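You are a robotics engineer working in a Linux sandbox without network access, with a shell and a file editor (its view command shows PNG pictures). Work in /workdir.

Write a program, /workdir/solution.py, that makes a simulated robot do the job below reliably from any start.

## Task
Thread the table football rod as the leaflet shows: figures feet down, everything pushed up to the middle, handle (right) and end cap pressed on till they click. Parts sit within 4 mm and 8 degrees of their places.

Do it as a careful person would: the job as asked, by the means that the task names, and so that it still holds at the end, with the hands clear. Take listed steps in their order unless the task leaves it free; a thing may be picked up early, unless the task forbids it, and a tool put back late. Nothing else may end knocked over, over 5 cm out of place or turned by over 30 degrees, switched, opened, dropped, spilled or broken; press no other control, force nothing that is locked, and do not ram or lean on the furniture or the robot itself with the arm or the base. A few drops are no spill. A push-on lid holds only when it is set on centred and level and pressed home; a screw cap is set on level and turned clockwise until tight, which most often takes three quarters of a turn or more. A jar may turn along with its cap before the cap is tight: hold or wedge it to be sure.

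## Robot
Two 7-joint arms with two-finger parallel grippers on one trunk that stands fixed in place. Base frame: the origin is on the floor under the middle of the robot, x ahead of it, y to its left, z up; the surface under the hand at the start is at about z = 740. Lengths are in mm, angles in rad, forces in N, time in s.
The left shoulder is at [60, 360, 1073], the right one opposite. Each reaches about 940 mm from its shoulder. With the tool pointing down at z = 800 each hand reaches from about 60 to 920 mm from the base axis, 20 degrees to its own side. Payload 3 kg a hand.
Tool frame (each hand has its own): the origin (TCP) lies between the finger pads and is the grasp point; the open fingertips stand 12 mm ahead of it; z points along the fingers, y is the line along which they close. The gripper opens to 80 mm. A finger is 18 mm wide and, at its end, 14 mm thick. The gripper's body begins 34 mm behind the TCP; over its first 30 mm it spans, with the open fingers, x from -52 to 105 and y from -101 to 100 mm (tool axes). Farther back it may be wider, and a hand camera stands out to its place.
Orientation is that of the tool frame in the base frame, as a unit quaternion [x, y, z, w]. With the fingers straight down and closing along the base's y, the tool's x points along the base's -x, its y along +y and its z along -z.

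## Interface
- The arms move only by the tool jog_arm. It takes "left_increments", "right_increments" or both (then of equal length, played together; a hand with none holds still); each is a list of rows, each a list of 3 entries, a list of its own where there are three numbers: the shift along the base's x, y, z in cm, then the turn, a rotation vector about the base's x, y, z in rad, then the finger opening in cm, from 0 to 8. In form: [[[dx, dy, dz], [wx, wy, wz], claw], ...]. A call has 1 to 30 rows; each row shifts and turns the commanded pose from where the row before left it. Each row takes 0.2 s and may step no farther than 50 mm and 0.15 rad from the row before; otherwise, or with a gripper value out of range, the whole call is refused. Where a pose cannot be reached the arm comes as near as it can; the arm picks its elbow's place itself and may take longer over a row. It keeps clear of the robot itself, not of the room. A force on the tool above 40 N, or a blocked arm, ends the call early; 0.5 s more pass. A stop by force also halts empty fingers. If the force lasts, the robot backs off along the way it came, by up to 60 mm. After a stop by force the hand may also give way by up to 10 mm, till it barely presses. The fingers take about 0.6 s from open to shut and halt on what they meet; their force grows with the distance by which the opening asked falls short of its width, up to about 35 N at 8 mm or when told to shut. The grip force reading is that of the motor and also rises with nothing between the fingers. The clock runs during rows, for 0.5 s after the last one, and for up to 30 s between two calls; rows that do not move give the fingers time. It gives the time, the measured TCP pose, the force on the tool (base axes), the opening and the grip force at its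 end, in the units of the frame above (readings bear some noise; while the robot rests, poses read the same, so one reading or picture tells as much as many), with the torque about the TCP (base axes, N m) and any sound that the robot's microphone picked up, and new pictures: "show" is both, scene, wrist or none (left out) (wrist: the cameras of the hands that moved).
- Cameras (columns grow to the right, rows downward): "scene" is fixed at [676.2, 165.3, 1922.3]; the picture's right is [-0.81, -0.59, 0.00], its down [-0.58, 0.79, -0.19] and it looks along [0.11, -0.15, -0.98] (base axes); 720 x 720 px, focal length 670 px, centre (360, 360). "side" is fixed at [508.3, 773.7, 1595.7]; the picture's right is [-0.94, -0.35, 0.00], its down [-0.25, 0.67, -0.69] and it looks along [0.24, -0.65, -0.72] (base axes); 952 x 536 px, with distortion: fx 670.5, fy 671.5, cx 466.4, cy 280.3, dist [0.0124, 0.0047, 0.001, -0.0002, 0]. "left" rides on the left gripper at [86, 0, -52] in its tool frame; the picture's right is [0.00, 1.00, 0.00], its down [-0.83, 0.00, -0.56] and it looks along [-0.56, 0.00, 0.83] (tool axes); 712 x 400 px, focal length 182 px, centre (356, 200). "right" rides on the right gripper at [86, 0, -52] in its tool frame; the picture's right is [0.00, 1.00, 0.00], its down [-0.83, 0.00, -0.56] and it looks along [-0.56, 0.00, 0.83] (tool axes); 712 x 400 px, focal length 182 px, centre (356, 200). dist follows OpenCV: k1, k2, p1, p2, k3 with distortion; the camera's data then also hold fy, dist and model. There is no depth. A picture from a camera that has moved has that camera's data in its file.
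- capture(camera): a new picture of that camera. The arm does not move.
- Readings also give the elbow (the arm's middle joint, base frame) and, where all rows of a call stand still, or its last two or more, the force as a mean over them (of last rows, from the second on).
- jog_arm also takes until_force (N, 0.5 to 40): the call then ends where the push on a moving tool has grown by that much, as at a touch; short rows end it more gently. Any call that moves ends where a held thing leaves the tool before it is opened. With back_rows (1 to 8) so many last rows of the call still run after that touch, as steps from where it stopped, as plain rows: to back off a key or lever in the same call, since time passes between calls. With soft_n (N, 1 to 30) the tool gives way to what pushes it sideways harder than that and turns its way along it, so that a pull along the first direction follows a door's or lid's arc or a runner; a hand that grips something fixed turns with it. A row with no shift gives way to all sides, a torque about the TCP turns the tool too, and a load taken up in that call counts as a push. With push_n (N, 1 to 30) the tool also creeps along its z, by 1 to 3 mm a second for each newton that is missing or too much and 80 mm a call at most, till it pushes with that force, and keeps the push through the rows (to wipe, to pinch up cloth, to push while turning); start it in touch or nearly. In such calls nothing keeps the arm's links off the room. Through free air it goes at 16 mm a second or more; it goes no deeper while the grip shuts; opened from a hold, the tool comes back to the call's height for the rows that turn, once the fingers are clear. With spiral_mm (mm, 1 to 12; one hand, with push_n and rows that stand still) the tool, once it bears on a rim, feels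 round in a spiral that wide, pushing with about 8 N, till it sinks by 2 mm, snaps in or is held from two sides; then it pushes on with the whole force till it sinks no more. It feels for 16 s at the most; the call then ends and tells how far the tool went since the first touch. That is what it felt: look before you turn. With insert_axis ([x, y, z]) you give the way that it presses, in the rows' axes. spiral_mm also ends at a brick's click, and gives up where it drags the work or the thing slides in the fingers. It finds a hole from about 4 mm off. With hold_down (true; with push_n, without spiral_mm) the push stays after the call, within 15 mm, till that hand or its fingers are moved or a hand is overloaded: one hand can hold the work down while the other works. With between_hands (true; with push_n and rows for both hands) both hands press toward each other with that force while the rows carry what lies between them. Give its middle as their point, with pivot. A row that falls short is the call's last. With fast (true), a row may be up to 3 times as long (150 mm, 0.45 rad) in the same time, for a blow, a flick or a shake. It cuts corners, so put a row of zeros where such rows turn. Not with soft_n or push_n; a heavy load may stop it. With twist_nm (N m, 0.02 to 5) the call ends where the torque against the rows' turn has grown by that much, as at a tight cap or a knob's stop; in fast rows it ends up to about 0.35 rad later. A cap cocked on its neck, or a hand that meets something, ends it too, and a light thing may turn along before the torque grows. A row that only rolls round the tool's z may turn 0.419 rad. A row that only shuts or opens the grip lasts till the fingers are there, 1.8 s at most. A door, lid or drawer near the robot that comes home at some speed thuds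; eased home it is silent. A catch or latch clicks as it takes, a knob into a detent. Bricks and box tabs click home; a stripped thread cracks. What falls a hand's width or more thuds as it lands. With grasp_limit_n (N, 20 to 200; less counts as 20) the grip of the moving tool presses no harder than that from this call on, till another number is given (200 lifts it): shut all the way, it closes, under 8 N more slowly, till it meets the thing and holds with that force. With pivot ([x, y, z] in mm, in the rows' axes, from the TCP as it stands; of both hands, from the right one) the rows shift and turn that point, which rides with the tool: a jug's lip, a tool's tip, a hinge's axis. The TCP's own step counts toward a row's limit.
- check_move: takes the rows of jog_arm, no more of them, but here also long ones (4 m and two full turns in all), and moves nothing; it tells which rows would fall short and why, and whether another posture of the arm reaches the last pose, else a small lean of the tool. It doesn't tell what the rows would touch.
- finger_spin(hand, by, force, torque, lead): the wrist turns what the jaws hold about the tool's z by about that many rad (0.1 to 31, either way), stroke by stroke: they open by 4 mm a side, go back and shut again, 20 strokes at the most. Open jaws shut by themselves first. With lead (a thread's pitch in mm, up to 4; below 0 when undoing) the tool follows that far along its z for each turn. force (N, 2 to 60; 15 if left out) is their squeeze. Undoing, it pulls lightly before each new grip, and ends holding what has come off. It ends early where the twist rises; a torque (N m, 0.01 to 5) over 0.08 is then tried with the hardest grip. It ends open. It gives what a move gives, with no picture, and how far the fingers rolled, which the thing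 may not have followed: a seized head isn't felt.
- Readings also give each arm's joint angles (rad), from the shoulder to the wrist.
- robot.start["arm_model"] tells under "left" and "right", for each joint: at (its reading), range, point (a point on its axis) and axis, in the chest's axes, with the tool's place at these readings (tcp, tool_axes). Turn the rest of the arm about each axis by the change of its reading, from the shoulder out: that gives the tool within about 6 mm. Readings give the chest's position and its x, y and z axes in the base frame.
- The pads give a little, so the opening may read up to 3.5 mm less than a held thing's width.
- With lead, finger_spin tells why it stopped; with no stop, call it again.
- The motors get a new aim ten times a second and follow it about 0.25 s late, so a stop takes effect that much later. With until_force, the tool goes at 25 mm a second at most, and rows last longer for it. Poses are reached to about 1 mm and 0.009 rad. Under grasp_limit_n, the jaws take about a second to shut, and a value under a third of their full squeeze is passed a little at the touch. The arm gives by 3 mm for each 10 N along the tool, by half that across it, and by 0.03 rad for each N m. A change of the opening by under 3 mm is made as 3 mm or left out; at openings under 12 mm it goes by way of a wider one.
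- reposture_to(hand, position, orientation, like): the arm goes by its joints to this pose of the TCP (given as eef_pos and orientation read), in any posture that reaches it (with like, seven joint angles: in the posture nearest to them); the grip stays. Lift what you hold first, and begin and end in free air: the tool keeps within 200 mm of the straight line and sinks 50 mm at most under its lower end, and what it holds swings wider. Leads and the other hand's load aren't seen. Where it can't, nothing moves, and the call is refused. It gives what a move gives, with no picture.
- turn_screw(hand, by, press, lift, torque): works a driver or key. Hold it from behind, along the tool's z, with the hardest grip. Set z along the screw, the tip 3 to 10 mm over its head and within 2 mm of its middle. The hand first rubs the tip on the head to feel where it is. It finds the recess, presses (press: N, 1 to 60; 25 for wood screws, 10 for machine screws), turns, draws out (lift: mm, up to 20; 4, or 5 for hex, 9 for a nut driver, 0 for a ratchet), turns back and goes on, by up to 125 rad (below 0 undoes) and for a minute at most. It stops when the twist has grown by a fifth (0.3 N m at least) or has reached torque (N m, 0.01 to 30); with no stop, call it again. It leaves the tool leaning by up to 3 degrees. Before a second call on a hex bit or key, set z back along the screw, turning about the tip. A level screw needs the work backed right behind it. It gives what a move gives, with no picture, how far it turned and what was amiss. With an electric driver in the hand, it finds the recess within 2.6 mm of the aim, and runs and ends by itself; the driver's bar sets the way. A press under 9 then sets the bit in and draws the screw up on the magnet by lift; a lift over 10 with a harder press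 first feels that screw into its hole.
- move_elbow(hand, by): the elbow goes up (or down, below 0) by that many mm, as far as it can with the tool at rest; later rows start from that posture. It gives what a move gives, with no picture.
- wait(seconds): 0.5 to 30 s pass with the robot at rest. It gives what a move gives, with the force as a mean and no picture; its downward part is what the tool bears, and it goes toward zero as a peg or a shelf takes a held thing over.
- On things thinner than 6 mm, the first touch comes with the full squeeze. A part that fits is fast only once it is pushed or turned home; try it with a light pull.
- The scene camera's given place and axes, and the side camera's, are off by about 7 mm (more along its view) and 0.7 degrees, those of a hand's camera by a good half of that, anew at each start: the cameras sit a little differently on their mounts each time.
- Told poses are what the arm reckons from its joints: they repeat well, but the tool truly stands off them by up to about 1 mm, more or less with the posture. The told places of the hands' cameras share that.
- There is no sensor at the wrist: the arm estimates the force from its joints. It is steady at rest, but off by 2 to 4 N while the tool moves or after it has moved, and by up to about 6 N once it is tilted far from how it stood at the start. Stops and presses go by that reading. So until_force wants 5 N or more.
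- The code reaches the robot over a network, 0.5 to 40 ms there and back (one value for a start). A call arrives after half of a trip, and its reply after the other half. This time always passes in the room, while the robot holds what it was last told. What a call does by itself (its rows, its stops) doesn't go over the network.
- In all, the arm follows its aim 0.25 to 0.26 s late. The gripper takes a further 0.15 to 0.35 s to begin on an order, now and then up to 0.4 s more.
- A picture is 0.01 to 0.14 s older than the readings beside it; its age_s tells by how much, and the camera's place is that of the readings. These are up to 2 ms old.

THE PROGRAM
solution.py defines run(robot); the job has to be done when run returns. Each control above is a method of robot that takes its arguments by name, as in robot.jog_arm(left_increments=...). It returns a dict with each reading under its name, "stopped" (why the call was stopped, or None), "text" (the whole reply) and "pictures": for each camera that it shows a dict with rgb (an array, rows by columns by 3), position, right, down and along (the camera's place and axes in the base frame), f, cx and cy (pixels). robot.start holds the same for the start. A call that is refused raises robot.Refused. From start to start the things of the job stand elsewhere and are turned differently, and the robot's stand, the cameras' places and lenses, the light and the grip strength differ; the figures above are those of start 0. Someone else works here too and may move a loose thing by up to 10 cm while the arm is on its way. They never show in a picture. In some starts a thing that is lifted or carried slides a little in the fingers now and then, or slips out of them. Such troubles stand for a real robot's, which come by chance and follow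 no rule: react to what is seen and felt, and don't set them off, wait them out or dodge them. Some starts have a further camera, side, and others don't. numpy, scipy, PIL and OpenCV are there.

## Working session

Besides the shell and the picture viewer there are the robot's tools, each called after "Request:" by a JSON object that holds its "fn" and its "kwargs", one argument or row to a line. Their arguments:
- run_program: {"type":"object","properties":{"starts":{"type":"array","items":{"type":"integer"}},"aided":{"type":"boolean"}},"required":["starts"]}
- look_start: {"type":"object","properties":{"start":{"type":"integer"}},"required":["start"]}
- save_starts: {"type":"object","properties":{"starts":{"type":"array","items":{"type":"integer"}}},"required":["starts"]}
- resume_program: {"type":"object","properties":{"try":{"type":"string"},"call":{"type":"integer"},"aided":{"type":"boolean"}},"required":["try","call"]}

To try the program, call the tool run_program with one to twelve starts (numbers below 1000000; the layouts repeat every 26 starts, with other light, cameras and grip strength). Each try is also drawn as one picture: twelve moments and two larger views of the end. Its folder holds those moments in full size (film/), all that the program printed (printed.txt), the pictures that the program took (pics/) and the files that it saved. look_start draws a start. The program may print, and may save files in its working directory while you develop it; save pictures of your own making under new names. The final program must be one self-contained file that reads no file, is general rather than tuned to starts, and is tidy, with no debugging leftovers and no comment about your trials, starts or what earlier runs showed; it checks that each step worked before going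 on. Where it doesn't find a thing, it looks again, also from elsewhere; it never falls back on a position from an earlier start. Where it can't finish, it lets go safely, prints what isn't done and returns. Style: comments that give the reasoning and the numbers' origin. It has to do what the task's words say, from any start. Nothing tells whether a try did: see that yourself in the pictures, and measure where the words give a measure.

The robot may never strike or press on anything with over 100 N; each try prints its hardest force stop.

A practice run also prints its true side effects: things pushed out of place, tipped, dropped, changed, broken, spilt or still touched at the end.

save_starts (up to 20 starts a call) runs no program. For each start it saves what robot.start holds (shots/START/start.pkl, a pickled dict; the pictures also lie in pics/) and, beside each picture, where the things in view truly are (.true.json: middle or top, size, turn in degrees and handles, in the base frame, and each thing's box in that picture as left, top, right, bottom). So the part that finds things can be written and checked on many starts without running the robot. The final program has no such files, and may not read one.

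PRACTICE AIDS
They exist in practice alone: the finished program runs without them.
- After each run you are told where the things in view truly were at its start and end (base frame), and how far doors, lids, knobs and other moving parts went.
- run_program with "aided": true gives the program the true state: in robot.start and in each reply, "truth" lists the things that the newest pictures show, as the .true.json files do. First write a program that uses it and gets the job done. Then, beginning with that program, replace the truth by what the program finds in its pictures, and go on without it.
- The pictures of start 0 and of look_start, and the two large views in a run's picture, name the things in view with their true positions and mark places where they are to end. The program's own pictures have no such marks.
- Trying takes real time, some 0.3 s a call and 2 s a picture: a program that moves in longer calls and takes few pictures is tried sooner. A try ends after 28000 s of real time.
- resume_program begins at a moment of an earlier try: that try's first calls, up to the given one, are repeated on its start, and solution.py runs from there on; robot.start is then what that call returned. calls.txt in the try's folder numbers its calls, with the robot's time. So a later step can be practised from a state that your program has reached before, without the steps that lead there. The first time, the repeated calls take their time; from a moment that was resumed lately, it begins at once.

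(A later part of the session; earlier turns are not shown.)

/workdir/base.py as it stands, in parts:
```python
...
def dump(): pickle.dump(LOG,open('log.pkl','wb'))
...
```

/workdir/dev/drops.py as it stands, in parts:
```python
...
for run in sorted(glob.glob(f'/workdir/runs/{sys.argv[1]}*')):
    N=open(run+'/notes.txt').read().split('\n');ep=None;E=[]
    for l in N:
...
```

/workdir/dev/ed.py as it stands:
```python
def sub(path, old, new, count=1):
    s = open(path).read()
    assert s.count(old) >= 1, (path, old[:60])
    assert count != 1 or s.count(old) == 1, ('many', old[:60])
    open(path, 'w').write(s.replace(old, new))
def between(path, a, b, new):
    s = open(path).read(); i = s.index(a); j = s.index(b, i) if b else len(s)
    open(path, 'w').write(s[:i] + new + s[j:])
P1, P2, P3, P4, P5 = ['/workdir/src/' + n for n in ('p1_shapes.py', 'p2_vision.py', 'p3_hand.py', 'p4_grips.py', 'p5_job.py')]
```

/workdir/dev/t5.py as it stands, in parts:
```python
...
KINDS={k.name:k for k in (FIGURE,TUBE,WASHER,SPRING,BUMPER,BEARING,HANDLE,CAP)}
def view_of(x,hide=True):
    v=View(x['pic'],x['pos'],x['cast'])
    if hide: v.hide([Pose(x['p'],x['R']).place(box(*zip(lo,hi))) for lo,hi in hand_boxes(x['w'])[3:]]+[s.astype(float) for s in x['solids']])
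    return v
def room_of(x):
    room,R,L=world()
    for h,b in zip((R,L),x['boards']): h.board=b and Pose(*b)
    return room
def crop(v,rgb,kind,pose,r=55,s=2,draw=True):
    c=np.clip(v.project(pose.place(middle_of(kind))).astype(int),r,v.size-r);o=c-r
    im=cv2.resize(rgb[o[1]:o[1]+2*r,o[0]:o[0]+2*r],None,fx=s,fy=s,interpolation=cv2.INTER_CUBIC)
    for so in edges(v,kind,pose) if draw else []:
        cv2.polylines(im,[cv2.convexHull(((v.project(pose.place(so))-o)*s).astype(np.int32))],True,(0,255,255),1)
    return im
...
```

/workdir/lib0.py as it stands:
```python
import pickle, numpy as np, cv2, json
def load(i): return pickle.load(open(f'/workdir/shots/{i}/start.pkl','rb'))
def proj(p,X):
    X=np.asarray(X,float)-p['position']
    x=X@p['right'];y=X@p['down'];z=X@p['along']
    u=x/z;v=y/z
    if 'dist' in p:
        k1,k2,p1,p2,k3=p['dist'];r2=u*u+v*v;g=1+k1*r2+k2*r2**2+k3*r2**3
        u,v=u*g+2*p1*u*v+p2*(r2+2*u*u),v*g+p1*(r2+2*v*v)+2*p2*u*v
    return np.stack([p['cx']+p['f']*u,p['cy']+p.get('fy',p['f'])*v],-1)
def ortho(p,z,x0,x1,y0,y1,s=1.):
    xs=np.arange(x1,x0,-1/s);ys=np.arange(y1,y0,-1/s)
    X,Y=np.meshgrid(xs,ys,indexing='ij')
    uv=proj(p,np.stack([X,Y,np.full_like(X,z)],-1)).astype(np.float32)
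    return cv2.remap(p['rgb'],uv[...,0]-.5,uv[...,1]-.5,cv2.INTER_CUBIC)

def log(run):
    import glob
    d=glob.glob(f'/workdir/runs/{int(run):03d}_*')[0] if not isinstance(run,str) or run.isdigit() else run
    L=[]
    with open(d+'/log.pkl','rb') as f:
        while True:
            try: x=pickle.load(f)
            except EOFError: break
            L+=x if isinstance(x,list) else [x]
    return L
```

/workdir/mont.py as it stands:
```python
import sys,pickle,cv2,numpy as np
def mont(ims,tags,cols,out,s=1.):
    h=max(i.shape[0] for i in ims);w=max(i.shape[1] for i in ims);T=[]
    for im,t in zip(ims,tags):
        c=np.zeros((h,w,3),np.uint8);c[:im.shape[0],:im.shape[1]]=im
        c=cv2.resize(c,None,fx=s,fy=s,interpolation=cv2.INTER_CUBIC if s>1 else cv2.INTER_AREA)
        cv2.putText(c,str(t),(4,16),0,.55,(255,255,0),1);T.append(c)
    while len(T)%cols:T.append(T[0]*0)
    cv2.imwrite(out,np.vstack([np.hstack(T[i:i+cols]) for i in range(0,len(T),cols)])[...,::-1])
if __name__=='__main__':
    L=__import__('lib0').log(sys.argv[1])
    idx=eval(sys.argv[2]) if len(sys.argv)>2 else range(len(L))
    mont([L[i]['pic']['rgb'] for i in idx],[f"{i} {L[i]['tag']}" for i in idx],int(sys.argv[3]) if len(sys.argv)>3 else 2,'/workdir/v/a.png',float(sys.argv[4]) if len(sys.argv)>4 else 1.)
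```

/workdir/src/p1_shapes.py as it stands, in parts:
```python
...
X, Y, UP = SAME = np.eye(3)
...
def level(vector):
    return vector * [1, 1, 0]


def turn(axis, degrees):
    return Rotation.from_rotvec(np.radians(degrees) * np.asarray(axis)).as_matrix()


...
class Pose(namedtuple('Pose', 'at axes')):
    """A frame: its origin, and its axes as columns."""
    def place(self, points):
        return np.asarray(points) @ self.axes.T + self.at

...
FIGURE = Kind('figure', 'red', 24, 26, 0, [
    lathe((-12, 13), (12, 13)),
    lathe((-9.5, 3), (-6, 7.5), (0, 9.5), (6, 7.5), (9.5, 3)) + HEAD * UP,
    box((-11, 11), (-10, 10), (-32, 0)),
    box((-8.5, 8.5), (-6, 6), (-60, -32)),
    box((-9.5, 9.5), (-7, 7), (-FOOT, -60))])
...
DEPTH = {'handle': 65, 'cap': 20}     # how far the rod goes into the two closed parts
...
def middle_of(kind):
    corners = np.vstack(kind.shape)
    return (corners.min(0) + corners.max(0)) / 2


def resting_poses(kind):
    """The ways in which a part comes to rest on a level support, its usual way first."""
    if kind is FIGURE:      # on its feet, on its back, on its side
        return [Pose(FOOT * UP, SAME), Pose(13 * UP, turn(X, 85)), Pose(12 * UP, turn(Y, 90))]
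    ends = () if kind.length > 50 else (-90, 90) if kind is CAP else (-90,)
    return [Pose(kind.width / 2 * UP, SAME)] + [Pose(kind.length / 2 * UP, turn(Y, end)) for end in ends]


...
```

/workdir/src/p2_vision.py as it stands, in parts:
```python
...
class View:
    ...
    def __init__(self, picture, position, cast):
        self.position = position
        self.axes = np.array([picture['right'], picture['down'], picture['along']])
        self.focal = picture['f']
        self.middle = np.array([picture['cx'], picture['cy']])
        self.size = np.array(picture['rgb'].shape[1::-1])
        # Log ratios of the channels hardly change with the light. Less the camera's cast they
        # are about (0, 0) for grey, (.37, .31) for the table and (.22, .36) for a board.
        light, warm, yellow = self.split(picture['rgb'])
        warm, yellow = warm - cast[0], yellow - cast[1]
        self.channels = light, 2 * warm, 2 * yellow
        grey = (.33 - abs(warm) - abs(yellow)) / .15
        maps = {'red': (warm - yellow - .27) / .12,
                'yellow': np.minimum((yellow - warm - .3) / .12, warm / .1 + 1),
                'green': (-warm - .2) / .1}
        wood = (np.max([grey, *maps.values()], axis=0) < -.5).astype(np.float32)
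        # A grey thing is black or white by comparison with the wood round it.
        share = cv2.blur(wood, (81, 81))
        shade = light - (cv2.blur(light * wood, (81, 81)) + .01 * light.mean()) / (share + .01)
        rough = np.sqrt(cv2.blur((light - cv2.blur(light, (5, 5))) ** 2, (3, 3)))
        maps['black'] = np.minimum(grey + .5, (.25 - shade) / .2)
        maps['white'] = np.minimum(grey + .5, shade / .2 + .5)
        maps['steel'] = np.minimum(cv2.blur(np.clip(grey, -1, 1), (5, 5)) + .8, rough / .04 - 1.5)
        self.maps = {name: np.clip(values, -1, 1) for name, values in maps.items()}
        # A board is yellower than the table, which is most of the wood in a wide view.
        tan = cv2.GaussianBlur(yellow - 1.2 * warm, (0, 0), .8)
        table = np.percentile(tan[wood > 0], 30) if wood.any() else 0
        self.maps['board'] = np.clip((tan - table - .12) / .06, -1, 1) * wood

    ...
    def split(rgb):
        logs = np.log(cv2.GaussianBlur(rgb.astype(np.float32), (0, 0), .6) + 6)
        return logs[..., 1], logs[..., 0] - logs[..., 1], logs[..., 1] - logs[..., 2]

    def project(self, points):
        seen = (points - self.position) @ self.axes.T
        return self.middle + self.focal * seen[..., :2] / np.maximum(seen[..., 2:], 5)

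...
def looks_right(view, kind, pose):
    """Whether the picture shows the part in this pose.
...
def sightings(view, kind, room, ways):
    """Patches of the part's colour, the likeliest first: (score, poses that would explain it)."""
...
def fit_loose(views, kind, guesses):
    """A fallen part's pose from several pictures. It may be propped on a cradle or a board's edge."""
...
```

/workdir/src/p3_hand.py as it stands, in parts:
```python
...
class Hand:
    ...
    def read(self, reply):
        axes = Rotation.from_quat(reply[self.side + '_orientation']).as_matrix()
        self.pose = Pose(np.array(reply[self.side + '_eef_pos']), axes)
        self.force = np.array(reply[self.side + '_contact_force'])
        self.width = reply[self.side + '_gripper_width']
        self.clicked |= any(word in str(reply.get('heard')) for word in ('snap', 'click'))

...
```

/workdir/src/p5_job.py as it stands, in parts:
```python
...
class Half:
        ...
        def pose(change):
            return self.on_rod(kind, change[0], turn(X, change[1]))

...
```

```bash
cd /workdir && grep -H -B1 '!!.*held thing' runs/028_*/notes.txt | sed 's/runs.028_start//; s/notes.txt//; s/; the comma//' | cut -c1-130; echo; grep -H "^\[.*\] [rl] held" runs/028_*/notes.txt | awk '{gsub(/[\[\]]/," "); if ($(NF-1)>5 || $(NF-2)^2>16) print}' | sed 's/runs.028_start//; s/notes.txt//; s/ \+/ /g' | cut -c1-100 | head -20
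```

```text
214/-[108 173]   DROP spring row 16 [725.2, -359.4, 840.2]
214/:[109 177]   !! carry thread the held thing left the tool None
--
214/-[181 280]   DROP washer row 14 [669.5, -359.3, 817.8]
214/:[182 284]   !! carry thread the held thing left the tool None
--
214/-[263 397]   DROP bumper row 10 [649.6, -359.2, 806.9]
214/:[264 401]   !! carry thread the held thing left the tool None
--
214/-[335 491]   DROP bearing row 4 [819.3, -327.4, 855.7]
214/:[336 493]   !! touch thread the held thing left the tool None
--
214/-[388 565]   DROP handle row 13 [796.9, -384.4, 857.0]
214/:[389 569]   !! carry thread the held thing left the tool None
--
214/-[510 739]   DROP figure row 11 [644.4, 316.0, 863.0]
214/:[511 743]   !! carry thread the held thing left the tool None
--
214/-[611 906]   DROP figure row 24 [820.2, 502.0, 859.2]
214/:[612 912]   !! carry thread the held thing left the tool None
--
214/-[732 1057] l TROUBLE figure Trouble('the figure does not go on the rod')
214/:[737 1060]   !! travel put_down stopped in row 14 (left hand): the held thing left the tool None
--
214/-[1027 1602]   DROP spring row 6 [642.5, 354.7, 798.0]
214/:[1028 1605]   !! carry thread the held thing left the tool None
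--
214/-[1099 1688]   DROP washer row 15 [696.9, 519.5, 823.1]
214/:[1100 1693]   !! carry thread the held thing left the tool None
--
214/-[1443 2061]   DROP cap row 12 [774.4, 519.3, 861.7]
214/:[1444 2065]   !! carry thread the held thing left the tool None
--
215/-[41 66]   DROP figure row 22 [722.0, -359.8, 857.7]
215/:[42 72]   !! carry thread the held thing left the tool None
--
215/-[111 177]   DROP figure row 14 [644.2, -302.8, 857.0]
215/:[112 181]   !! carry thread the held thing left the tool None
--
215/-[163 261]   DROP washer row 13 [646.5, -303.0, 806.4]
215/:[164 265]   !! carry thread the held thing left the tool None
--
215/-[267 407]   DROP bumper row 2 [632.4, -189.8, 798.2]
215/:[268 409]   !! carry thread the held thing left the tool None
--
215/-[306 461]   DROP bearing row 18 [820.2, -357.7, 856.3]
215/:[307 466]   !! carry thread the held thing left the tool thud
--
215/-[500 734]   DROP tube row 23 [720.7, 519.9, 856.2]
215/:[501 740]   !! carry thread the held thing left the tool None
--
215/-[554 821]   DROP figure row 13 [639.8, 436.2, 855.8]
215/:[555 825]   !! carry thread the held thing left the tool None
--
215/-[577 857] l closed figure 24.10 26
215/:[580 863]   !! carry thread stopped in row 16 (left hand): the held thing left the tool None
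--
215/-[650 970]   DROP spring row 0 [819.1, 493.5, 862.3]
215/:[651 971]   !! touch thread the held thing left the tool thud
--
215/-[749 1105]   DROP bearing row 12 [750.4, 520.2, 841.6]
215/:[750 1109]   !! carry thread the held thing left the tool None
--
215/-[802 1178]   DROP cap row 3 [690.2, 437.0, 782.4]
215/:[803 1180]   !! carry thread the held thing left the tool None
--
216/-[58 96]   DROP tube row 21 [674.0, -359.1, 849.0]
216/:[59 101]   !! carry thread the held thing left the tool thud
--
216/-[129 190]   DROP figure row 4 [648.7, -24.6, 846.5]
216/:[130 192]   !! carry thread the held thing left the tool None
--
216/-[202 320]   DROP washer row 3 [670.3, -80.5, 807.0]
216/:[203 322]   !! carry thread the held thing left the tool None
--
216/-[241 380]   DROP spring row 5 [653.4, -156.3, 797.6]
216/:[242 383]   !! carry thread the held thing left the tool None
--
216/-[386 578]   DROP handle row 17 [774.0, -383.9, 857.2]
216/:[387 582]   !! carry thread the held thing left the tool thud
--
216/-[478 712]   DROP figure row 4 [649.9, 130.6, 862.7]
216/:[479 715]   !! carry thread the held thing left the tool None
--
216/-[555 841]   DROP figure row 19 [700.0, 520.2, 851.9]
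216/:[556 847]   !! carry thread the held thing left the tool None
--
216/-[623 948]   DROP spring row 2 [631.9, 290.7, 798.0]
216/:[624 950]   !! carry thread the held thing left the tool None
--
217/-[76 127]   DROP figure row 17 [664.4, -360.2, 857.9]
217/:[77 132]   !! carry thread the held thing left the tool None
--
217/-[127 202]   DROP washer row 13 [640.3, -330.1, 805.7]
217/:[128 206]   !! carry thread the held thing left the tool None
--
217/-[215 329]   DROP bumper row 8 [645.4, -285.0, 805.8]
217/:[216 332]   !! carry thread the held thing left the tool None
--
217/-[287 418]   DROP bearing row 0 [820.2, -345.3, 855.3]
217/:[288 419]   !! touch thread the held thing left the tool thud
--
217/-[315 456]   DROP handle row 13 [776.0, -384.9, 856.2]
217/:[316 460]   !! carry thread the held thing left the tool None
--
217/-[447 665]   DROP figure row 24 [821.4, 501.9, 858.6]
217/:[448 671]   !! carry thread the held thing left the tool None
--
217/-[536 808]   DROP spring row 19 [798.7, 514.5, 864.0]
217/:[537 813]   !! carry thread the held thing left the tool thud
--
217/-[616 911]   DROP washer row 3 [648.0, 333.4, 797.9]
217/:[617 913]   !! carry thread the held thing left the tool None
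--
217/-[671 1000]   DROP bearing row 0 [820.9, 501.8, 857.2]
217/:[672 1001]   !! touch thread the held thing left the tool thud
--
218/-[41 66]   DROP figure row 21 [695.9, -359.0, 864.0]
218/:[42 73]   !! carry thread the held thing left the tool None
--
218/-[200 349]   DROP tube row 10 [643.4, -108.9, 846.5]
218/:[201 353]   !! carry thread the held thing left the tool None
--
218/-[255 434]   DROP figure row 23 [775.5, -359.5, 863.8]
218/:[256 441]   !! carry thread the held thing left the tool None
--
218/-[302 509]   DROP spring row 5 [648.3, -147.7, 806.7]
218/:[303 512]   !! carry thread the held thing left the tool None
--
218/-[373 596]   DROP washer row 18 [775.3, -359.2, 859.1]
218/:[374 601]   !! carry thread the held thing left the tool None
--
218/-[440 694]   DROP bumper row 21 [797.9, -350.3, 859.7]
218/:[441 700]   !! carry thread the held thing left the tool None
--
218/-[527 762]   DROP bearing row 7 [653.4, -336.0, 805.8]
218/:[528 765]   !! carry thread the held thing left the tool None
--
218/-[675 975]   DROP tube row 11 [641.0, 378.5, 847.4]
218/:[676 978]   !! carry thread the held thing left the tool None
--
219/-[58 93]   DROP tube row 22 [725.3, -359.5, 863.3]
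219/:[59 99]   !! carry thread the held thing left the tool None
--
219/-[124 190]   DROP spring row 17 [775.0, -360.3, 862.0]
219/:[125 195]   !! carry thread the held thing left the tool None
--
219/-[179 272]   DROP washer row 5 [644.9, -190.1, 798.6]
219/:[180 274]   !! carry thread the held thing left the tool None
--
219/-[435 571]   DROP bumper row 0 [819.5, -328.5, 858.7]
219/:[436 572]   !! touch thread the held thing left the tool thud
--
219/-[532 630]   DROP bearing row 16 [819.6, -357.3, 856.7]
219/:[533 635]   !! carry thread the held thing left the tool None
--
219/-[591 702]   DROP handle row 7 [681.9, -385.4, 806.7]
219/:[592 704]   !! carry thread the held thing left the tool None
--
219/-[726 902]   DROP washer row 3 [645.3, 227.9, 798.1]
219/:[727 905]   !! carry thread the held thing left the tool None
--
219/-[895 1092]   DROP bumper row 0 [820.3, 488.3, 860.0]
219/:[896 1093]   !! touch thread the held thing left the tool None
--
219/-[2754 2688]   DROP bearing row 3 [642.1, 414.2, 783.7]
219/:[2755 2690]   !! carry thread the held thing left the tool None
--
220/-[41 65]   DROP figure row 18 [648.1, -298.9, 863.5]
220/:[42 70]   !! carry thread the held thing left the tool None
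--
220/-[190 252]   DROP figure row 19 [701.5, 519.2, 864.4]
220/:[191 258]   !! carry thread the held thing left the tool None
--
220/-[241 327]   DROP tube row 6 [651.3, 225.7, 863.4]
220/:[242 329]   !! carry thread the held thing left the tool thud
--
220/-[331 457]   DROP washer row 7 [646.6, 412.0, 797.5]
220/:[332 460]   !! carry thread the held thing left the tool None
--
220/-[419 570]   DROP washer row 13 [722.9, 519.8, 833.3]
220/:[420 573]   !! carry thread the held thing left the tool None
--
221/-[41 71]   DROP figure row 23 [775.6, -360.1, 863.2]
221/:[42 77]   !! carry thread the held thing left the tool None
--
221/-[146 159]   DROP tube row 8 [644.7, -89.8, 846.6]
221/:[147 162]   !! carry thread the held thing left the tool None
--
221/-[251 309]   DROP spring row 13 [670.7, -360.0, 818.0]
221/:[252 313]   !! carry thread the held thing left the tool None
--
221/-[336 426]   DROP bumper row 6 [644.2, -303.6, 798.7]
221/:[337 429]   !! carry thread the held thing left the tool None
--
221/-[407 514]   DROP bearing row 3 [643.6, -323.2, 798.3]
221/:[408 516]   !! carry thread the held thing left the tool None
--
221/-[510 672]   DROP figure row 22 [775.0, 519.9, 863.4]
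221/:[511 677]   !! carry thread the held thing left the tool None
--
221/-[563 756]   DROP tube row 22 [774.8, 521.2, 863.4]
221/:[564 762]   !! carry thread the held thing left the tool thud
--
221/-[646 873]   DROP figure row 15 [695.5, 519.9, 852.9]
221/:[647 878]   !! carry thread the held thing left the tool None
--
221/-[1030 1593]   DROP bumper row 5 [642.9, 490.9, 798.7]
221/:[1031 1596]   !! carry thread the held thing left the tool None
--
221/-[1396 2167]   DROP cap row 0 [820.7, 489.4, 862.0]
221/:[1397 2169]   !! relax thread the held thing left the tool None
--
222/-[59 96]   DROP tube row 4 [626.2, 67.1, 845.0]
222/:[60 99]   !! carry thread the held thing left the tool None
--
222/-[113 168]   DROP figure row 15 [645.1, -271.3, 864.0]
222/:[114 173]   !! carry thread the held thing left the tool None
--
222/-[183 276]   DROP washer row 24 [819.8, -333.3, 858.3]
222/:[184 282]   !! carry thread the held thing left the tool None
--
222/-[227 344]   DROP washer row 15 [647.2, -359.2, 798.6]
222/:[228 348]   !! carry thread the held thing left the tool None
--
222/-[393 592]   DROP tube row 24 [796.8, 517.2, 861.2]
222/:[394 598]   !! carry thread the held thing left the tool thud
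--
222/-[537 732]   DROP figure row 9 [645.9, 409.5, 848.4]
222/:[538 736]   !! carry thread the held thing left the tool None
--
222/-[642 904]   DROP spring row 14 [749.8, 519.9, 849.2]
222/:[643 908]   !! carry thread the held thing left the tool None
--
222/-[694 978]   DROP washer row 9 [648.8, 491.8, 805.3]
222/:[695 982]   !! carry thread the held thing left the tool None
--
222/-[1058 1507]   DROP bumper row 7 [650.4, 518.9, 798.5]
222/:[1059 1510]   !! carry thread the held thing left the tool None
--
222/-[1127 1597]   DROP bearing row 0 [820.1, 503.4, 855.7]
222/:[1128 1598]   !! touch thread the held thing left the tool None
--
222/-[1157 1638]   DROP cap row 0 [819.4, 488.9, 860.4]
222/:[1158 1639]   !! relax thread the held thing left the tool None
--
223/-[41 69]   DROP figure row 3 [639.5, 27.1, 856.6]
223/:[42 72]   !! carry thread the held thing left the tool None
--
223/-[222 353]   DROP tube row 19 [590.4, -360.4, 838.0]
223/:[223 358]   !! carry thread the held thing left the tool thud
--
223/-[346 486]   DROP figure row 9 [647.5, 316.8, 862.6]
223/:[347 489]   !! carry thread the held thing left the tool None
--
223/-[569 788]   DROP tube row 20 [699.0, 519.8, 861.6]
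223/:[570 794]   !! carry thread the held thing left the tool thud
--
223/-[655 913]   DROP spring row 21 [820.0, 510.2, 862.4]
223/:[656 918]   !! carry thread the held thing left the tool thud
--
223/-[833 1154]   DROP bearing row 11 [752.3, 519.6, 842.5]
223/:[834 1157]   !! carry thread the held thing left the tool None
--
224/-[41 66]   DROP figure row 18 [671.9, -359.4, 856.7]
224/:[42 71]   !! carry thread the held thing left the tool None
--
224/-[223 337]   DROP figure row 22 [797.0, -351.1, 857.4]
224/:[224 342]   !! carry thread the held thing left the tool None
--
224/-[277 431]   DROP washer row 3 [671.2, -119.6, 806.1]
224/:[278 433]   !! carry thread the held thing left the tool None
--
224/-[316 490]   DROP spring row 16 [726.1, -360.1, 839.4]
224/:[317 495]   !! carry thread the held thing left the tool None
--
224/-[412 630]   DROP bumper row 9 [646.4, -360.3, 799.6]
224/:[413 633]   !! carry thread the held thing left the tool None
--
224/-[563 842]   DROP figure row 21 [748.3, 520.2, 856.4]
224/:[564 848]   !! carry thread the held thing left the tool None
--
224/-[844 1150]   DROP figure row 18 [747.4, 520.0, 856.5]
224/:[845 1155]   !! carry thread the held thing left the tool None
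--
224/-[988 1379]   DROP cap row 14 [819.7, 510.5, 860.8]
224/:[989 1383]   !! carry thread the held thing left the tool thud
--
225/-[59 94]   DROP tube row 16 [648.3, -240.2, 847.5]
225/:[60 98]   !! carry thread the held thing left the tool None
--
225/-[225 305]   DROP figure row 13 [647.2, 463.8, 847.4]
225/:[226 309]   !! carry thread the held thing left the tool None
--
225/-[347 510]   DROP washer row 23 [819.5, 491.4, 857.5]
225/:[348 515]   !! carry thread the held thing left the tool thud
--
225/-[383 552]   DROP bumper row 2 [628.8, 374.7, 799.0]
225/:[384 554]   !! carry thread the held thing left the tool None
--
225/-[422 606]   DROP bearing row 16 [819.4, 517.7, 855.7]
225/:[423 611]   !! carry thread the held thing left the tool thud
--
225/-[488 696]   DROP cap row 2 [685.1, 441.3, 782.2]
225/:[489 698]   !! carry thread the held thing left the tool None

220/: 70 112 r held -1.1 -0. 4.2 9.25 26.40
```

```bash
cd /workdir && show(){ awk -v a=$2 -v b=$3 '{n=substr($1,2)+0} n>=a && n<=b' runs/028_start$1/notes.txt | grep -v "survey_board rod" | sed 's/ \+/ /g' | cut -c1-${4:-150}; }; show 220 41 105; echo; show 221 646 720; echo;  show 225 59 150
```

```text
[41 65] DROP figure row 18 [648.1, -298.9, 863.5]
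[42 70] !! carry thread the held thing left the tool None
[42 70] r TROUBLE figure Trouble('the held thing left the tool')
[47 78] pic 5 survey_board
[47 78] r sighting figure [ 589. -264.7 752. ] x[ 0 0 -100] z[-99 10 0] 1.69
[50 82] pic 6 look_down_on
[50 82] TRUTH [([608.0, -271.0, 752.0], 172.0, 90)]
[53 84] pic 7 look_down_on
[53 84] TRUTH [([608.0, -271.0, 752.0], 172.0, 90)]
[56 86] pic 8 look_down_on
[56 86] TRUTH [([608.0, -271.0, 752.0], 172.0, 90)]
[56 86] r close figure [ 588.5 -269.2 749.9] x[ 0 3 -100] z[-100 9 0] 1.44 [np.True_, np.True_, np.True_]
[59 86] r plan figure tool [ 590.4 -270. 762. ] x[-89 41 -21] z[ 19 -9 -98] 26 43.71 seating 0 x[-100 0 0] z[ 0 0 100] place None
[61 96] pic 9 take
[61 96] r locate figure [-0. 0.3 0.2] 0.50 0.53
[65 101] r closed figure 26.40 26
[70 112] pic 10 check_figure
[70 112] r held [-1.1 -0. 4.2] 9.25 26.40
[74 118] r thread figure 0 0 0.79 [-1.2 0.4 -1.3]
[77 121] r thread figure 3 0 20.50 [-0.4 -0.6 3. ]
[78 122] r in hand [7.5 0. 9.2] [ 2.7 -0.2 10.4]
[79 124] r tip figure -0.98 [-0.6 -0.9 -1.2]
[84 130] r TROUBLE figure Trouble('the arm did not get there')
[87 132] r TROUBLE figure Trouble('the arm did not get there')
[90 135] r TROUBLE figure Trouble('the arm did not get there')
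[93 137] r TROUBLE figure Trouble('the arm did not get there')
[96 140] r TROUBLE figure Trouble('the arm did not get there')
[99 142] r TROUBLE figure Trouble('the arm did not get there')
[102 144] r TROUBLE figure Trouble('the arm did not get there')
[105 146] r TROUBLE figure Trouble('the arm did not get there')

[646 873] DROP figure row 15 [695.5, 519.9, 852.9]
[647 878] !! carry thread the held thing left the tool None
[647 878] l TROUBLE figure Trouble('the held thing left the tool')
[652 886] pic 97 survey_board
[652 886] l sighting figure [639.2 431. 760. ] x[ 0 0 -100] z[ 0 -100 0] 1.64
[655 889] pic 98 look_down_on
[655 889] TRUTH [([641.0, 451.0, 760.0], -52.0, 90)]
[658 891] pic 99 look_down_on
[658 891] TRUTH [([641.0, 451.0, 760.0], -52.0, 90)]
[661 893] pic 100 look_down_on
[661 893] TRUTH [([641.0, 451.0, 760.0], -52.0, 90)]
[661 893] l close figure [640.6 431.6 758.4] x[ 3 0 -100] z[ 2 -100 0] 1.43 [np.True_, np.True_, np.True_]
[669 893] l plan figure tool [640.6 432.2 772.2] x[-1 85 53] z[ -1 53 -85] 26 42.49 seating 0 x[-100 0 0] z[ 0 34 94] place None
[671 906] pic 101 take
[671 906] l locate figure [-0. -0.3 0.2] 0.50 0.60
[674 911] l closed figure 25.50 26
[676 913] l TROUBLE figure Trouble('there is no free way')
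[690 938] pic 102 survey_board
[690 938] l sighting figure [745.4 487.9 752. ] x[ 0 0 -100] z[ -3 100 0] 1.73
[693 942] pic 103 look_down_on
[693 942] TRUTH [([749.0, 468.0, 752.0], 91.0, 90)]
[696 946] pic 104 look_down_on
[696 946] TRUTH [([749.0, 468.0, 752.0], 91.0, 90)]
[699 948] pic 105 look_down_on
[699 948] TRUTH [([749.0, 468.0, 752.0], 91.0, 90)]
[699 948] l close figure [747.5 488.5 751.5] x[ 0 0 -100] z[ -3 100 0] 1.71 [np.True_, np.True_, np.True_]
[702 948] l plan figure tool [747.5 489.8 758.8] x[ 3 -85 53] z[ 2 -53 -85] 26 42.00 seating 0 x[-100 0 0] z[ 0 34 94] place None
[704 959] pic 106 take
[704 959] l locate figure [ 0. -0.5 0.2] 0.75 0.57
[707 964] l closed figure 26.00 26
[709 966] l TROUBLE figure Trouble('there is no free way')
[717 985] pic 107 survey_board
[717 985] l sighting figure [749.1 490.2 752. ] x[ 0 0 -100] z[ 0 100 0] 1.71
[720 989] pic 108 look_down_on
[720 989] TRUTH [([752.0, 470.0, 752.0], 90.0, 90)]

[59 94] DROP tube row 16 [648.3, -240.2, 847.5]
[60 98] !! carry thread the held thing left the tool None
[60 98] r TROUBLE tube Trouble('the held thing left the tool')
[65 106] pic 8 survey_board
[65 106] r sighting tube [ 652.8 -227. 758.5] x[ 0 100 0] z[ 0 0 100] 1.54
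[68 110] pic 9 look_down_on
[68 110] TRUTH [([654.0, -226.0, 759.0], -90.0, 0)]
[71 111] pic 10 look_down_on
[71 111] TRUTH [([654.0, -226.0, 759.0], -90.0, 0)]
[74 114] pic 11 look_down_on
[74 114] TRUTH [([654.0, -226.0, 759.0], -90.0, 0)]
[74 114] r close tube [ 675.2 -228.4 750.5] x[37 93 0] z[ 0 0 100] 0.25 [np.False_, np.False_, np.False_]
[74 114] r sighting tube [928.6 241.4 750.5] x[12 99 0] z[ 0 0 100] 0.93
[77 114] r sighting tube [879.3 41.1 750.5] x[-10 99 0] z[ 0 0 100] 0.28
[80 117] pic 12 search
[80 117] r sighting tube [934.8 220.5 750.5] x[-37 93 0] z[ 0 0 100] 0.62
[83 117] r sighting tube [ 654.7 -250. 758.5] x[ 3 100 0] z[ 0 0 100] 0.48
[86 120] pic 13 look_down_on
[86 120] TRUTH [([654.0, -226.0, 759.0], -90.0, 0)]
[89 122] pic 14 look_down_on
[89 122] TRUTH [([654.0, -226.0, 759.0], -90.0, 0)]
[92 124] pic 15 look_down_on
[92 124] TRUTH []
[92 124] r close tube [ 644.5 -266.9 735.5] x[100 -2 0] z[ 0 0 100] 0.03 [np.False_, np.False_, np.False_]
[92 124] r sighting tube [573. -10. 750.5] x[ 2 100 0] z[ 0 0 100] 0.19
[95 129] pic 16 search
[95 129] r sighting tube [ 655.2 -226.6 758.5] x[ 0 100 0] z[ 0 0 100] 1.37
[98 132] pic 17 look_down_on
[98 132] TRUTH [([654.0, -226.0, 759.0], -90.0, 0)]
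[101 133] pic 18 look_down_on
[101 133] TRUTH [([654.0, -226.0, 759.0], -90.0, 0)]
[104 136] pic 19 look_down_on
[104 136] TRUTH [([654.0, -226.0, 759.0], -90.0, 0)]
[104 136] r close tube [ 680.9 -231.5 750. ] x[45 89 0] z[ 0 0 100] 0.23 [np.False_, np.False_, np.False_]
[104 136] r sighting tube [918.8 -15.3 750.5] x[ -3 100 0] z[ 0 0 100] 0.64
[105 136] r sighting tube [ 552.5 -128.8 750.5] x[ 0 100 0] z[ 0 0 100] 0.34
[108 139] pic 20 look_down_on
[108 139] TRUTH []
[111 143] pic 21 search
[111 143] r sighting tube [927.6 223.2 750.5] x[41 91 0] z[ 0 0 100] 0.98
[114 143] r sighting tube [ 655.3 -251. 750.5] x[14 99 0] z[ 0 0 100] 0.58
[117 146] pic 22 look_down_on
[117 146] TRUTH [([654.0, -226.0, 759.0], -90.0, 0)]
[120 149] pic 23 look_down_on
[120 149] TRUTH [([654.0, -226.0, 759.0], -90.0, 0)]
[123 151] pic 24 look_down_on
[123 151] TRUTH []
[123 151] r close tube [ 640.7 -267.5 732.5] x[-99 15 0] z[ 0 0 100] 0.03 [np.False_, np.False_, np.False_]
[123 151] r sighting tube [ 875.2 -134.9 750.5] x[-53 85 0] z[ 0 0 100] 0.44
[129 156] pic 25 search
[129 156] r sighting tube [ 653.7 -227.8 758.5] x[ -2 100 0] z[ 0 0 100] 1.63
[132 160] pic 26 look_down_on
[132 160] TRUTH [([654.0, -226.0, 759.0], -90.0, 0)]
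[135 162] pic 27 look_down_on
[135 162] TRUTH [([654.0, -226.0, 759.0], -90.0, 0)]
[138 165] pic 28 look_down_on
[138 165] TRUTH [([654.0, -226.0, 759.0], -90.0, 0)]
[138 165] r close tube [ 654.7 -226. 758. ] x[ 0 100 0] z[ 0 0 100] 0.77 [np.False_, np.True_, np.False_]
[138 165] r sighting tube [855. 704.6 750.5] x[-100 -2 0] z[ 0 0 100] 0.29
[138 165] r sighting tube [726. 635.3 750.5] x[-12 99 0] z[ 0 0 100] 0.25
[141 170] pic 29 see_on_rod
[141 170] r seen tube 156.38 -101.62 0.00 0.16
[143 172] pic 30 see_on_rod
[143 172] r seen tube 49.06 -88.94 0.00 0.29
[145 173] pic 31 see_on_rod
[145 173] r seen tube 9.44 -8.56 0.00 0.15
[145 173] SKIP tube Stuck('the tube is not to be found')
```

```bash
cd /workdir && grep -H '!!.*stopped in row' runs/028_*/notes.txt | sed 's/runs.028_start//; s/notes.txt//; s/ \+/ /g' | cut -c1-110; python3 - <<'EOF'
import sys;sys.path.insert(0,'/workdir/dev');sys.path.insert(0,'/workdir')
from t5 import *
L=log('runs/028_start225');ims=[]
for i in 9,10:
    v=view_of(L[i]);rgb=L[i]['pic']['rgb'];m=((v.maps['black']+1)*127).astype(np.uint8)
    ims+=[rgb[:250,150:560],np.dstack([m]*3)[:250,150:560]]
mont(ims,['']*9,2,'/workdir/v/a.png')
EOF
```

```text
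214/:[737 1060] !! travel put_down stopped in row 14 (left hand): the held thing left the tool; the comma None
214/:[1055 1631] !! grip close stopped in row 1 (left hand): the force on the tool passed its limit a None
215/:[580 863] !! carry thread stopped in row 16 (left hand): the held thing left the tool; the comma None
216/:[504 751] !! touch take stopped in row 4 (left hand): the force on the tool passed its limit a None
223/:[73 127] !! travel look_down_on stopped in row 20 (right hand): the force on the tool passed its limit No
```

View /workdir/v/a.png

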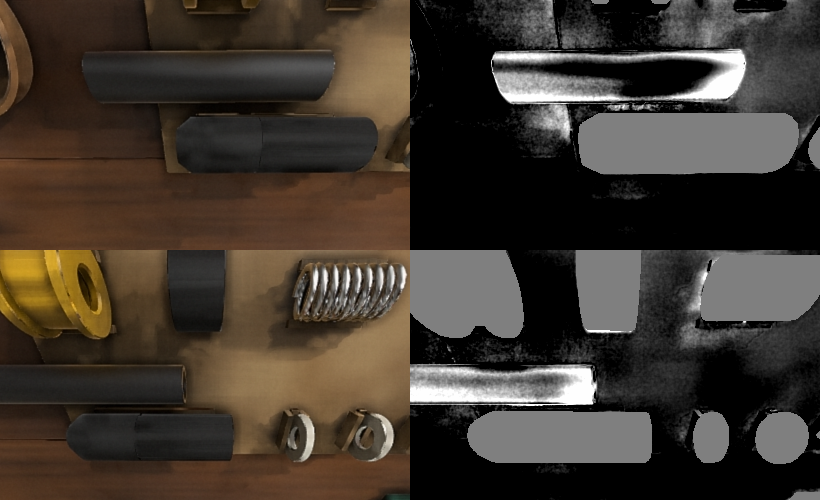

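```bash
cd /workdir && cat > dev/mkset.py <<'EOF'
# cut the search episodes out of the logs: lists of (wide picture, close pictures)
import sys,glob,pickle;sys.path.insert(0,'/workdir')
from lib0 import log
import numpy as np
for run in sorted(glob.glob(f'/workdir/runs/{sys.argv[1]}*')):
    L=log(run);out=[];seen=[]
    for i,x in enumerate(L):
        if x['tag']=='look_down_on' and L[i-1]['tag']!='look_down_on':
            grp=[y for y in L[i:i+3] if y['tag']=='look_down_on']
            if len(grp)<3 or np.linalg.norm(grp[1]['pos']-grp[2]['pos'])>230: grp=grp[:1]
            key=(x['part'],x['hand'],x['pos'])
            if sum(k[0]==key[0] and k[1]==key[1] and np.linalg.norm(k[2]-key[2])<40 for k in seen)>=1: continue
            seen.append(key);out.append(dict(run=run[-12:],i=i,wide=L[i-1],close=grp,part=x['part'],hand=x['hand']))
    pickle.dump(out,open(f'/workdir/v/set_{run[-12:]}.pkl','wb'));print(run[-3:],len(out),end='; ')
EOF
python3 dev/mkset.py 028; cat > dev/t6.py <<'EOF'
import sys;sys.path.insert(0,'/workdir/dev');sys.path.insert(0,'/workdir')
from t5 import *
def episodes():
    for f in sorted(glob.glob('/workdir/v/set_*.pkl')): yield from pickle.load(open(f,'rb'))
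def truth_of(e):
    x=e['close'][0];c=[t for y in e['close'] for t in y['truth'] or [] if e['part'] in t['name'] and t['centre'][2]<830 and np.linalg.norm(np.array(t['centre'][:2])-x['pos'][:2])<130]
    c=[t for t in c if min([np.linalg.norm(s.mean(0)-t['centre']) for s in x['solids']])>14]
    return min(c,key=lambda t:np.linalg.norm(np.array(t['centre'][:2])-x['pos'][:2])) if c else None
if __name__=='__main__':
    R={}
    for e in episodes():
        t=truth_of(e)
        if not t or e['part'] not in('tube','bumper','washer','spring'): continue
        k=KINDS[e['part']];pose=Pose(np.array(t['centre']),turn(UP,t['yaw'])@turn(Y,t['tilt']))
        for x in e['close']:
            v=view_of(x,False);light,warm,yellow=v.channels;warm=warm/2;yellow=yellow/2
            grey=(.33-abs(warm)-abs(yellow))/.15;wood=(np.max([grey,v.maps['red'],v.maps['yellow'],v.maps['green']],0)<-.5).astype(np.float32)
            shade=light-(cv2.blur(light*wood,(81,81))+.01*light.mean())/(cv2.blur(wood,(81,81))+.01)
            m=np.zeros(light.shape,np.uint8);cv2.fillConvexPoly(m,cv2.convexHull(v.project(pose.place(k.shape[0])).astype(np.int32)),1);m=cv2.erode(m,np.ones((5,5)))>0
            if m.sum()<100: continue
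            g=m&(grey>-.5)
            R.setdefault(k.name,[]).append([g.sum()/m.sum(),*np.percentile(shade[g] if g.any() else [0],[10,50,90]),*np.percentile(light[g] if g.any() else [0],[10,50,90])])
    np.set_printoptions(precision=2)
    for k,r in R.items(): print(k,len(r));print(np.percentile(r,[3,50,97],axis=0))
EOF
python3 dev/t6.py
```

```text
214 25; 215 13; 216 22; 217 10; 218 14; 219 20; 220 9; 221 12; 222 14; 223 10; 224 15; 225 6; spring 42
[[ 0.6  -0.62 -0.12  0.51  2.9   4.02  4.69]
 [ 0.84 -0.28  0.28  0.85  3.89  4.45  5.03]
 [ 0.95 -0.01  0.61  1.31  4.18  4.79  5.35]]
washer 75
[[ 0.31 -0.5  -0.05  0.6   3.31  4.16  4.55]
 [ 0.82  0.12  0.72  0.95  4.3   4.84  5.15]
 [ 1.    0.68  1.13  1.36  4.91  5.4   5.49]]
bumper 39
[[ 0.84 -2.14 -0.83 -0.67  2.08  3.27  3.53]
 [ 1.   -1.23 -0.59 -0.37  2.82  3.59  3.8 ]
 [ 1.   -0.77 -0.31  0.15  3.44  3.95  4.05]]
tube 41
[[ 0.53 -1.7  -0.73 -0.33  2.47  3.33  3.56]
 [ 0.97 -0.4  -0.13  0.12  3.52  3.8   4.04]
 [ 1.   -0.06  0.26  0.6   3.8   4.06  4.36]]
```

```bash
cd /workdir && python3 - <<'EOF'
exec(open('/workdir/dev/ed.py').read())
sub(P2, "(.25 - shade) / .2)", "(.8 - shade) / .3)")
EOF
cat > dev/t7.py <<'EOF'
import sys;sys.path.insert(0,'/workdir/dev');sys.path.insert(0,'/workdir')
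from t6 import *
from multiprocessing import Pool
def one(e):
    t=truth_of(e);k=KINDS[e['part']]
    if not t and k.name not in DEPTH: return None
    room=room_of(e['close'][0]);vs=[view_of(x) for x in e['close']];ways=resting_poses(k)
    aim=np.array(t['centre']) if t else level(vs[0].position)+750*UP
    S=[ps for s,ps in sightings(vs[0],k,room,ways) if np.linalg.norm(ps[0].place(middle_of(k))-aim)<60]
    name=f"{e['run'][-3:]}/{e['i']} {k.name}"
    if not S: return (name,'NOSIGHT',t and t['centre']) if t else None
    p,top=fit_loose(vs,k,S[0]);ok=[int(looks_right(v,k,p)) for v in vs]
    err=p.place(middle_of(k))-t['centre'] if t else np.zeros(3)
    if not t: ang=0;tl=0
    elif k is FIGURE: ang=abs(np.degrees(np.arccos(np.clip(p.axes[2,2],-1,1)))-t['tilt']);tl=t['tilt']
    else: ang=abs(np.degrees(np.arcsin(min(1,abs(p.axes[2,0]))))-min(t['tilt'],180-t['tilt']));tl=t['tilt']
    return name,err,round(ang),tl,round(top,2),ok,round(np.degrees(np.arcsin(min(1,abs(p.axes[2,0]))))),[crop(v,x['pic']['rgb'],k,p,60 if k.length<50 and k is not FIGURE else 90,1.5 if k.length<50 and k is not FIGURE else 1) for v,x in zip(vs,e['close'])]
if __name__=='__main__':
    cv2.setNumThreads(1)
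    E=[e for e in episodes() if len(sys.argv)<2 or e['part'] in sys.argv[1:]]
    R=[r for r in Pool(2).map(one,E,1) if r];pickle.dump(R,open('/workdir/v/t7.pkl','wb'));ims=[];tags=[]
    good=[r for r in R if len(r)>3]
    for r in R:
        if len(r)==3: print(*r);continue
        if np.linalg.norm(r[1])>4 or r[2]>8 or np.mean(r[5])<.5:
            print(*r[:7]);ims+=(r[7]*3)[:3];tags+=[r[0],'','']
    print(len(R),'median err',np.median([np.linalg.norm(r[1]) for r in good]),np.median([r[2] for r in good]))
    if ims: mont(ims[:54],tags,9,'/workdir/v/a.png')
EOF
time python3 dev/t7.py
```

```text
214/19 spring [-0.9  0.3 -3.3] 31 147 0.94 [1, 0, 1] 2
214/40 bumper [-0.7 -1.  -1. ] 60 60 1.44 [1, 1, 1] 0
214/45 bumper [-0.8 -0.4 -1. ] 60 60 1.58 [1, 1, 1] 0
214/53 bearing [-0.5 -0.8  1. ] 28 150 1.07 [1, 0, 1] 2
214/98 figure [ 40.7   3.8 -63.3] 85 0 0.18 [0, 0, 0] 0
214/170 spring [ 0.1  0.2 -2. ] 10 10 1.25 [1, 1, 1] 0
214/175 spring [ 0.5  0.1 -2. ] 11 11 1.25 [1, 1, 1] 0
215/26 washer [-0.6  0.1  0.5] 60 60 1.28 [1, 1, 1] 0
215/31 washer [-0.9 -0.  -0.4] 76 78 1.13 [1, 1, 1] 2
215/75 tube [0.1 0.4 1.5] 29 149 1.24 [1, 1, 0] 2
215/113 bearing [-0.5 -0.2  0. ] 41 139 1.03 [1, 1, 0] 0
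216/22 figure [ 0.2  1.  -0.9] 2 0 1.44 [0, 1, 0] 2
216/52 spring [ 0.6  1.7 -3. ] 60 60 1.26 [1, 1, 1] 0
216/57 spring [ 0.4  1.  -2.5] 60 60 1.35 [1, 1, 1] 0
216/64 washer [-1.2  2.2 -0.9] 9 11 1.08 [1, 1, 1] 2
216/164 washer [-16.5   8.4  61.6] 64 178 1.97 [0, 0, 0] 66
217/32 bumper [-0.7  0.8 -1. ] 59 59 1.51 [1, 1, 1] 0
217/37 bumper [-0.2  0.5 -2. ] 61 61 1.59 [1, 1, 1] 0
217/72 figure [-4.9 -1.7  8.8] 8 84 347985.41 [0, 0, 0] 42
217/96 spring [0.4 0.1 0.5] 63 111 1.0 [1, 1, 0] 6
217/114 bearing [-0.   1.1 -0.5] 14 14 1.63 [1, 1, 1] 0
218/35 tube [-0.5  0.4  0. ] 10 10 1.29 [1, 0, 1] 0
218/51 spring [ 0.6  0.1 -2. ] 73 107 1.16 [1, 1, 1] 0
218/56 spring [ 0.6 -0.5 -2. ] 60 120 1.17 [1, 1, 1] 0
218/63 washer [-1.5 -1.3 -0.4] 29 147 0.85 [1, 0, 1] 4
218/68 washer [-0.4 -0.8  0.5] 46 134 0.97 [1, 1, 1] 0
218/112 tube [-1.5  1.5  2. ] 18 18 1.12 [1, 1, 0] 0
219/20 spring [ 0.  -1.2 -3. ] 27 153 0.94 [1, 0, 1] 0
219/41 washer [-0.8 -0.3  0. ] 30 30 1.05 [1, 1, 1] 0
219/123 bearing [-0.4 -0.3  0. ] 51 53 1.05 [1, 0, 1] 2
219/155 washer [0.  0.4 1. ] 30 30 1.22 [1, 1, 1] 0
220/27 tube [0.7 0.1 1.5] 71 73 1.11 [1, 1, 0] 2
220/57 washer [12.4 41.1  1.4] 16 134 1.04 [0, 0, 0] 62
220/76 washer [-38.5  54.7 129.5] 20 134 7.01 [0, 0, 0] 26
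221/15 tube [-0.9  0.3  0. ] 23 23 1.02 [1, 0, 1] 0
221/33 spring [-0.3 -0.3 -0.5] 10 170 1.61 [1, 1, 1] 0
221/81 tube [-7.1  0.8 12.6] 18 148 1.88 [0, 1, 0] 14
221/90 tube [-2.3  0.6  4.5] 32 148 1.59 [1, 1, 1] 0
222/9 tube [0.1 0.1 0.5] 8 8 1.19 [0, 0, 1] 0
222/13 tube [-38.8 -43.   66.7] 42 8 6.81 [0, 0, 0] 50
222/20 figure [ 1.6 -0.8  0.1] 2 0 1.9 [0, 0, 0] 2
222/69 tube [ 0.2 -1.3 -0.5] 53 127 1.35 [0, 1, 0] 0
222/106 figure [ 1.1  0.2 -0.9] 2 0 2.22 [0, 0, 0] 2
222/129 spring [-0.6 -0.4 -1.3] 18 20 0.88 [1, 1, 0] 2
222/217 bearing [-3.6 -0.4  1.5] 67 71 1.13 [1, 1, 0] 4
223/6 figure [-1.   0.6 -0.2] 0 0 1.64 [0, 1, 0] 0
223/18 figure [ 2.7  1.1 -7.1] 8 22 0.48 [0, 0, 0] 0
223/24 figure [  1.5 -11.1 -20.4] 28 22 0.5 [0, 0, 0] 15
224/12 figure [  0.3  -1.4 -13.2] 0 0 1.01 [0] 0
224/14 figure NOSIGHT [685.0, -5.0, 813.0]
224/42 washer [-0.1  0.7 -0.5] 34 34 1.09 [1, 1, 1] 0
224/50 spring [ -1.1   0.  -12. ] 4 176 0.23 [1, 0, 0] 0
224/56 spring [ 0.3 -0.6 -3.5] 45 135 0.84 [1, 0, 1] 0
224/66 bumper [ 0.5 -0.2 -0.5] 18 18 1.56 [1, 1, 1] 0
224/71 bumper [-0.4 -0.1 -1. ] 18 18 1.64 [1, 1, 1] 0
224/98 tube [0.4 0.6 0.5] 8 10 1.09 [0, 1, 0] 2
225/43 figure [ 0.4  0.1 -0.4] 2 0 2.25 [0, 0, 0] 2
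130 median err 1.4318394809240047 2.0
real	3m48.195s
user	7m25.102s
sys	0m2.660s
```

```bash
cd /workdir && python3 - <<'EOF'
import sys,pickle;sys.path.insert(0,'/workdir')
import numpy as np
from mont import mont
R=pickle.load(open('v/t7.pkl','rb'));ims=[];tags=[]
for r in R:
    if r[0].split()[0] in '216/22 220/57 221/81 222/9 222/20 222/69 223/18 224/50 224/98 214/19'.split(): ims+=(r[7]*3)[:3];tags+=[r[0],str(r[5]),'']
mont(ims,tags,6,'v/a.png')
EOF
```

```text
(no output)
```

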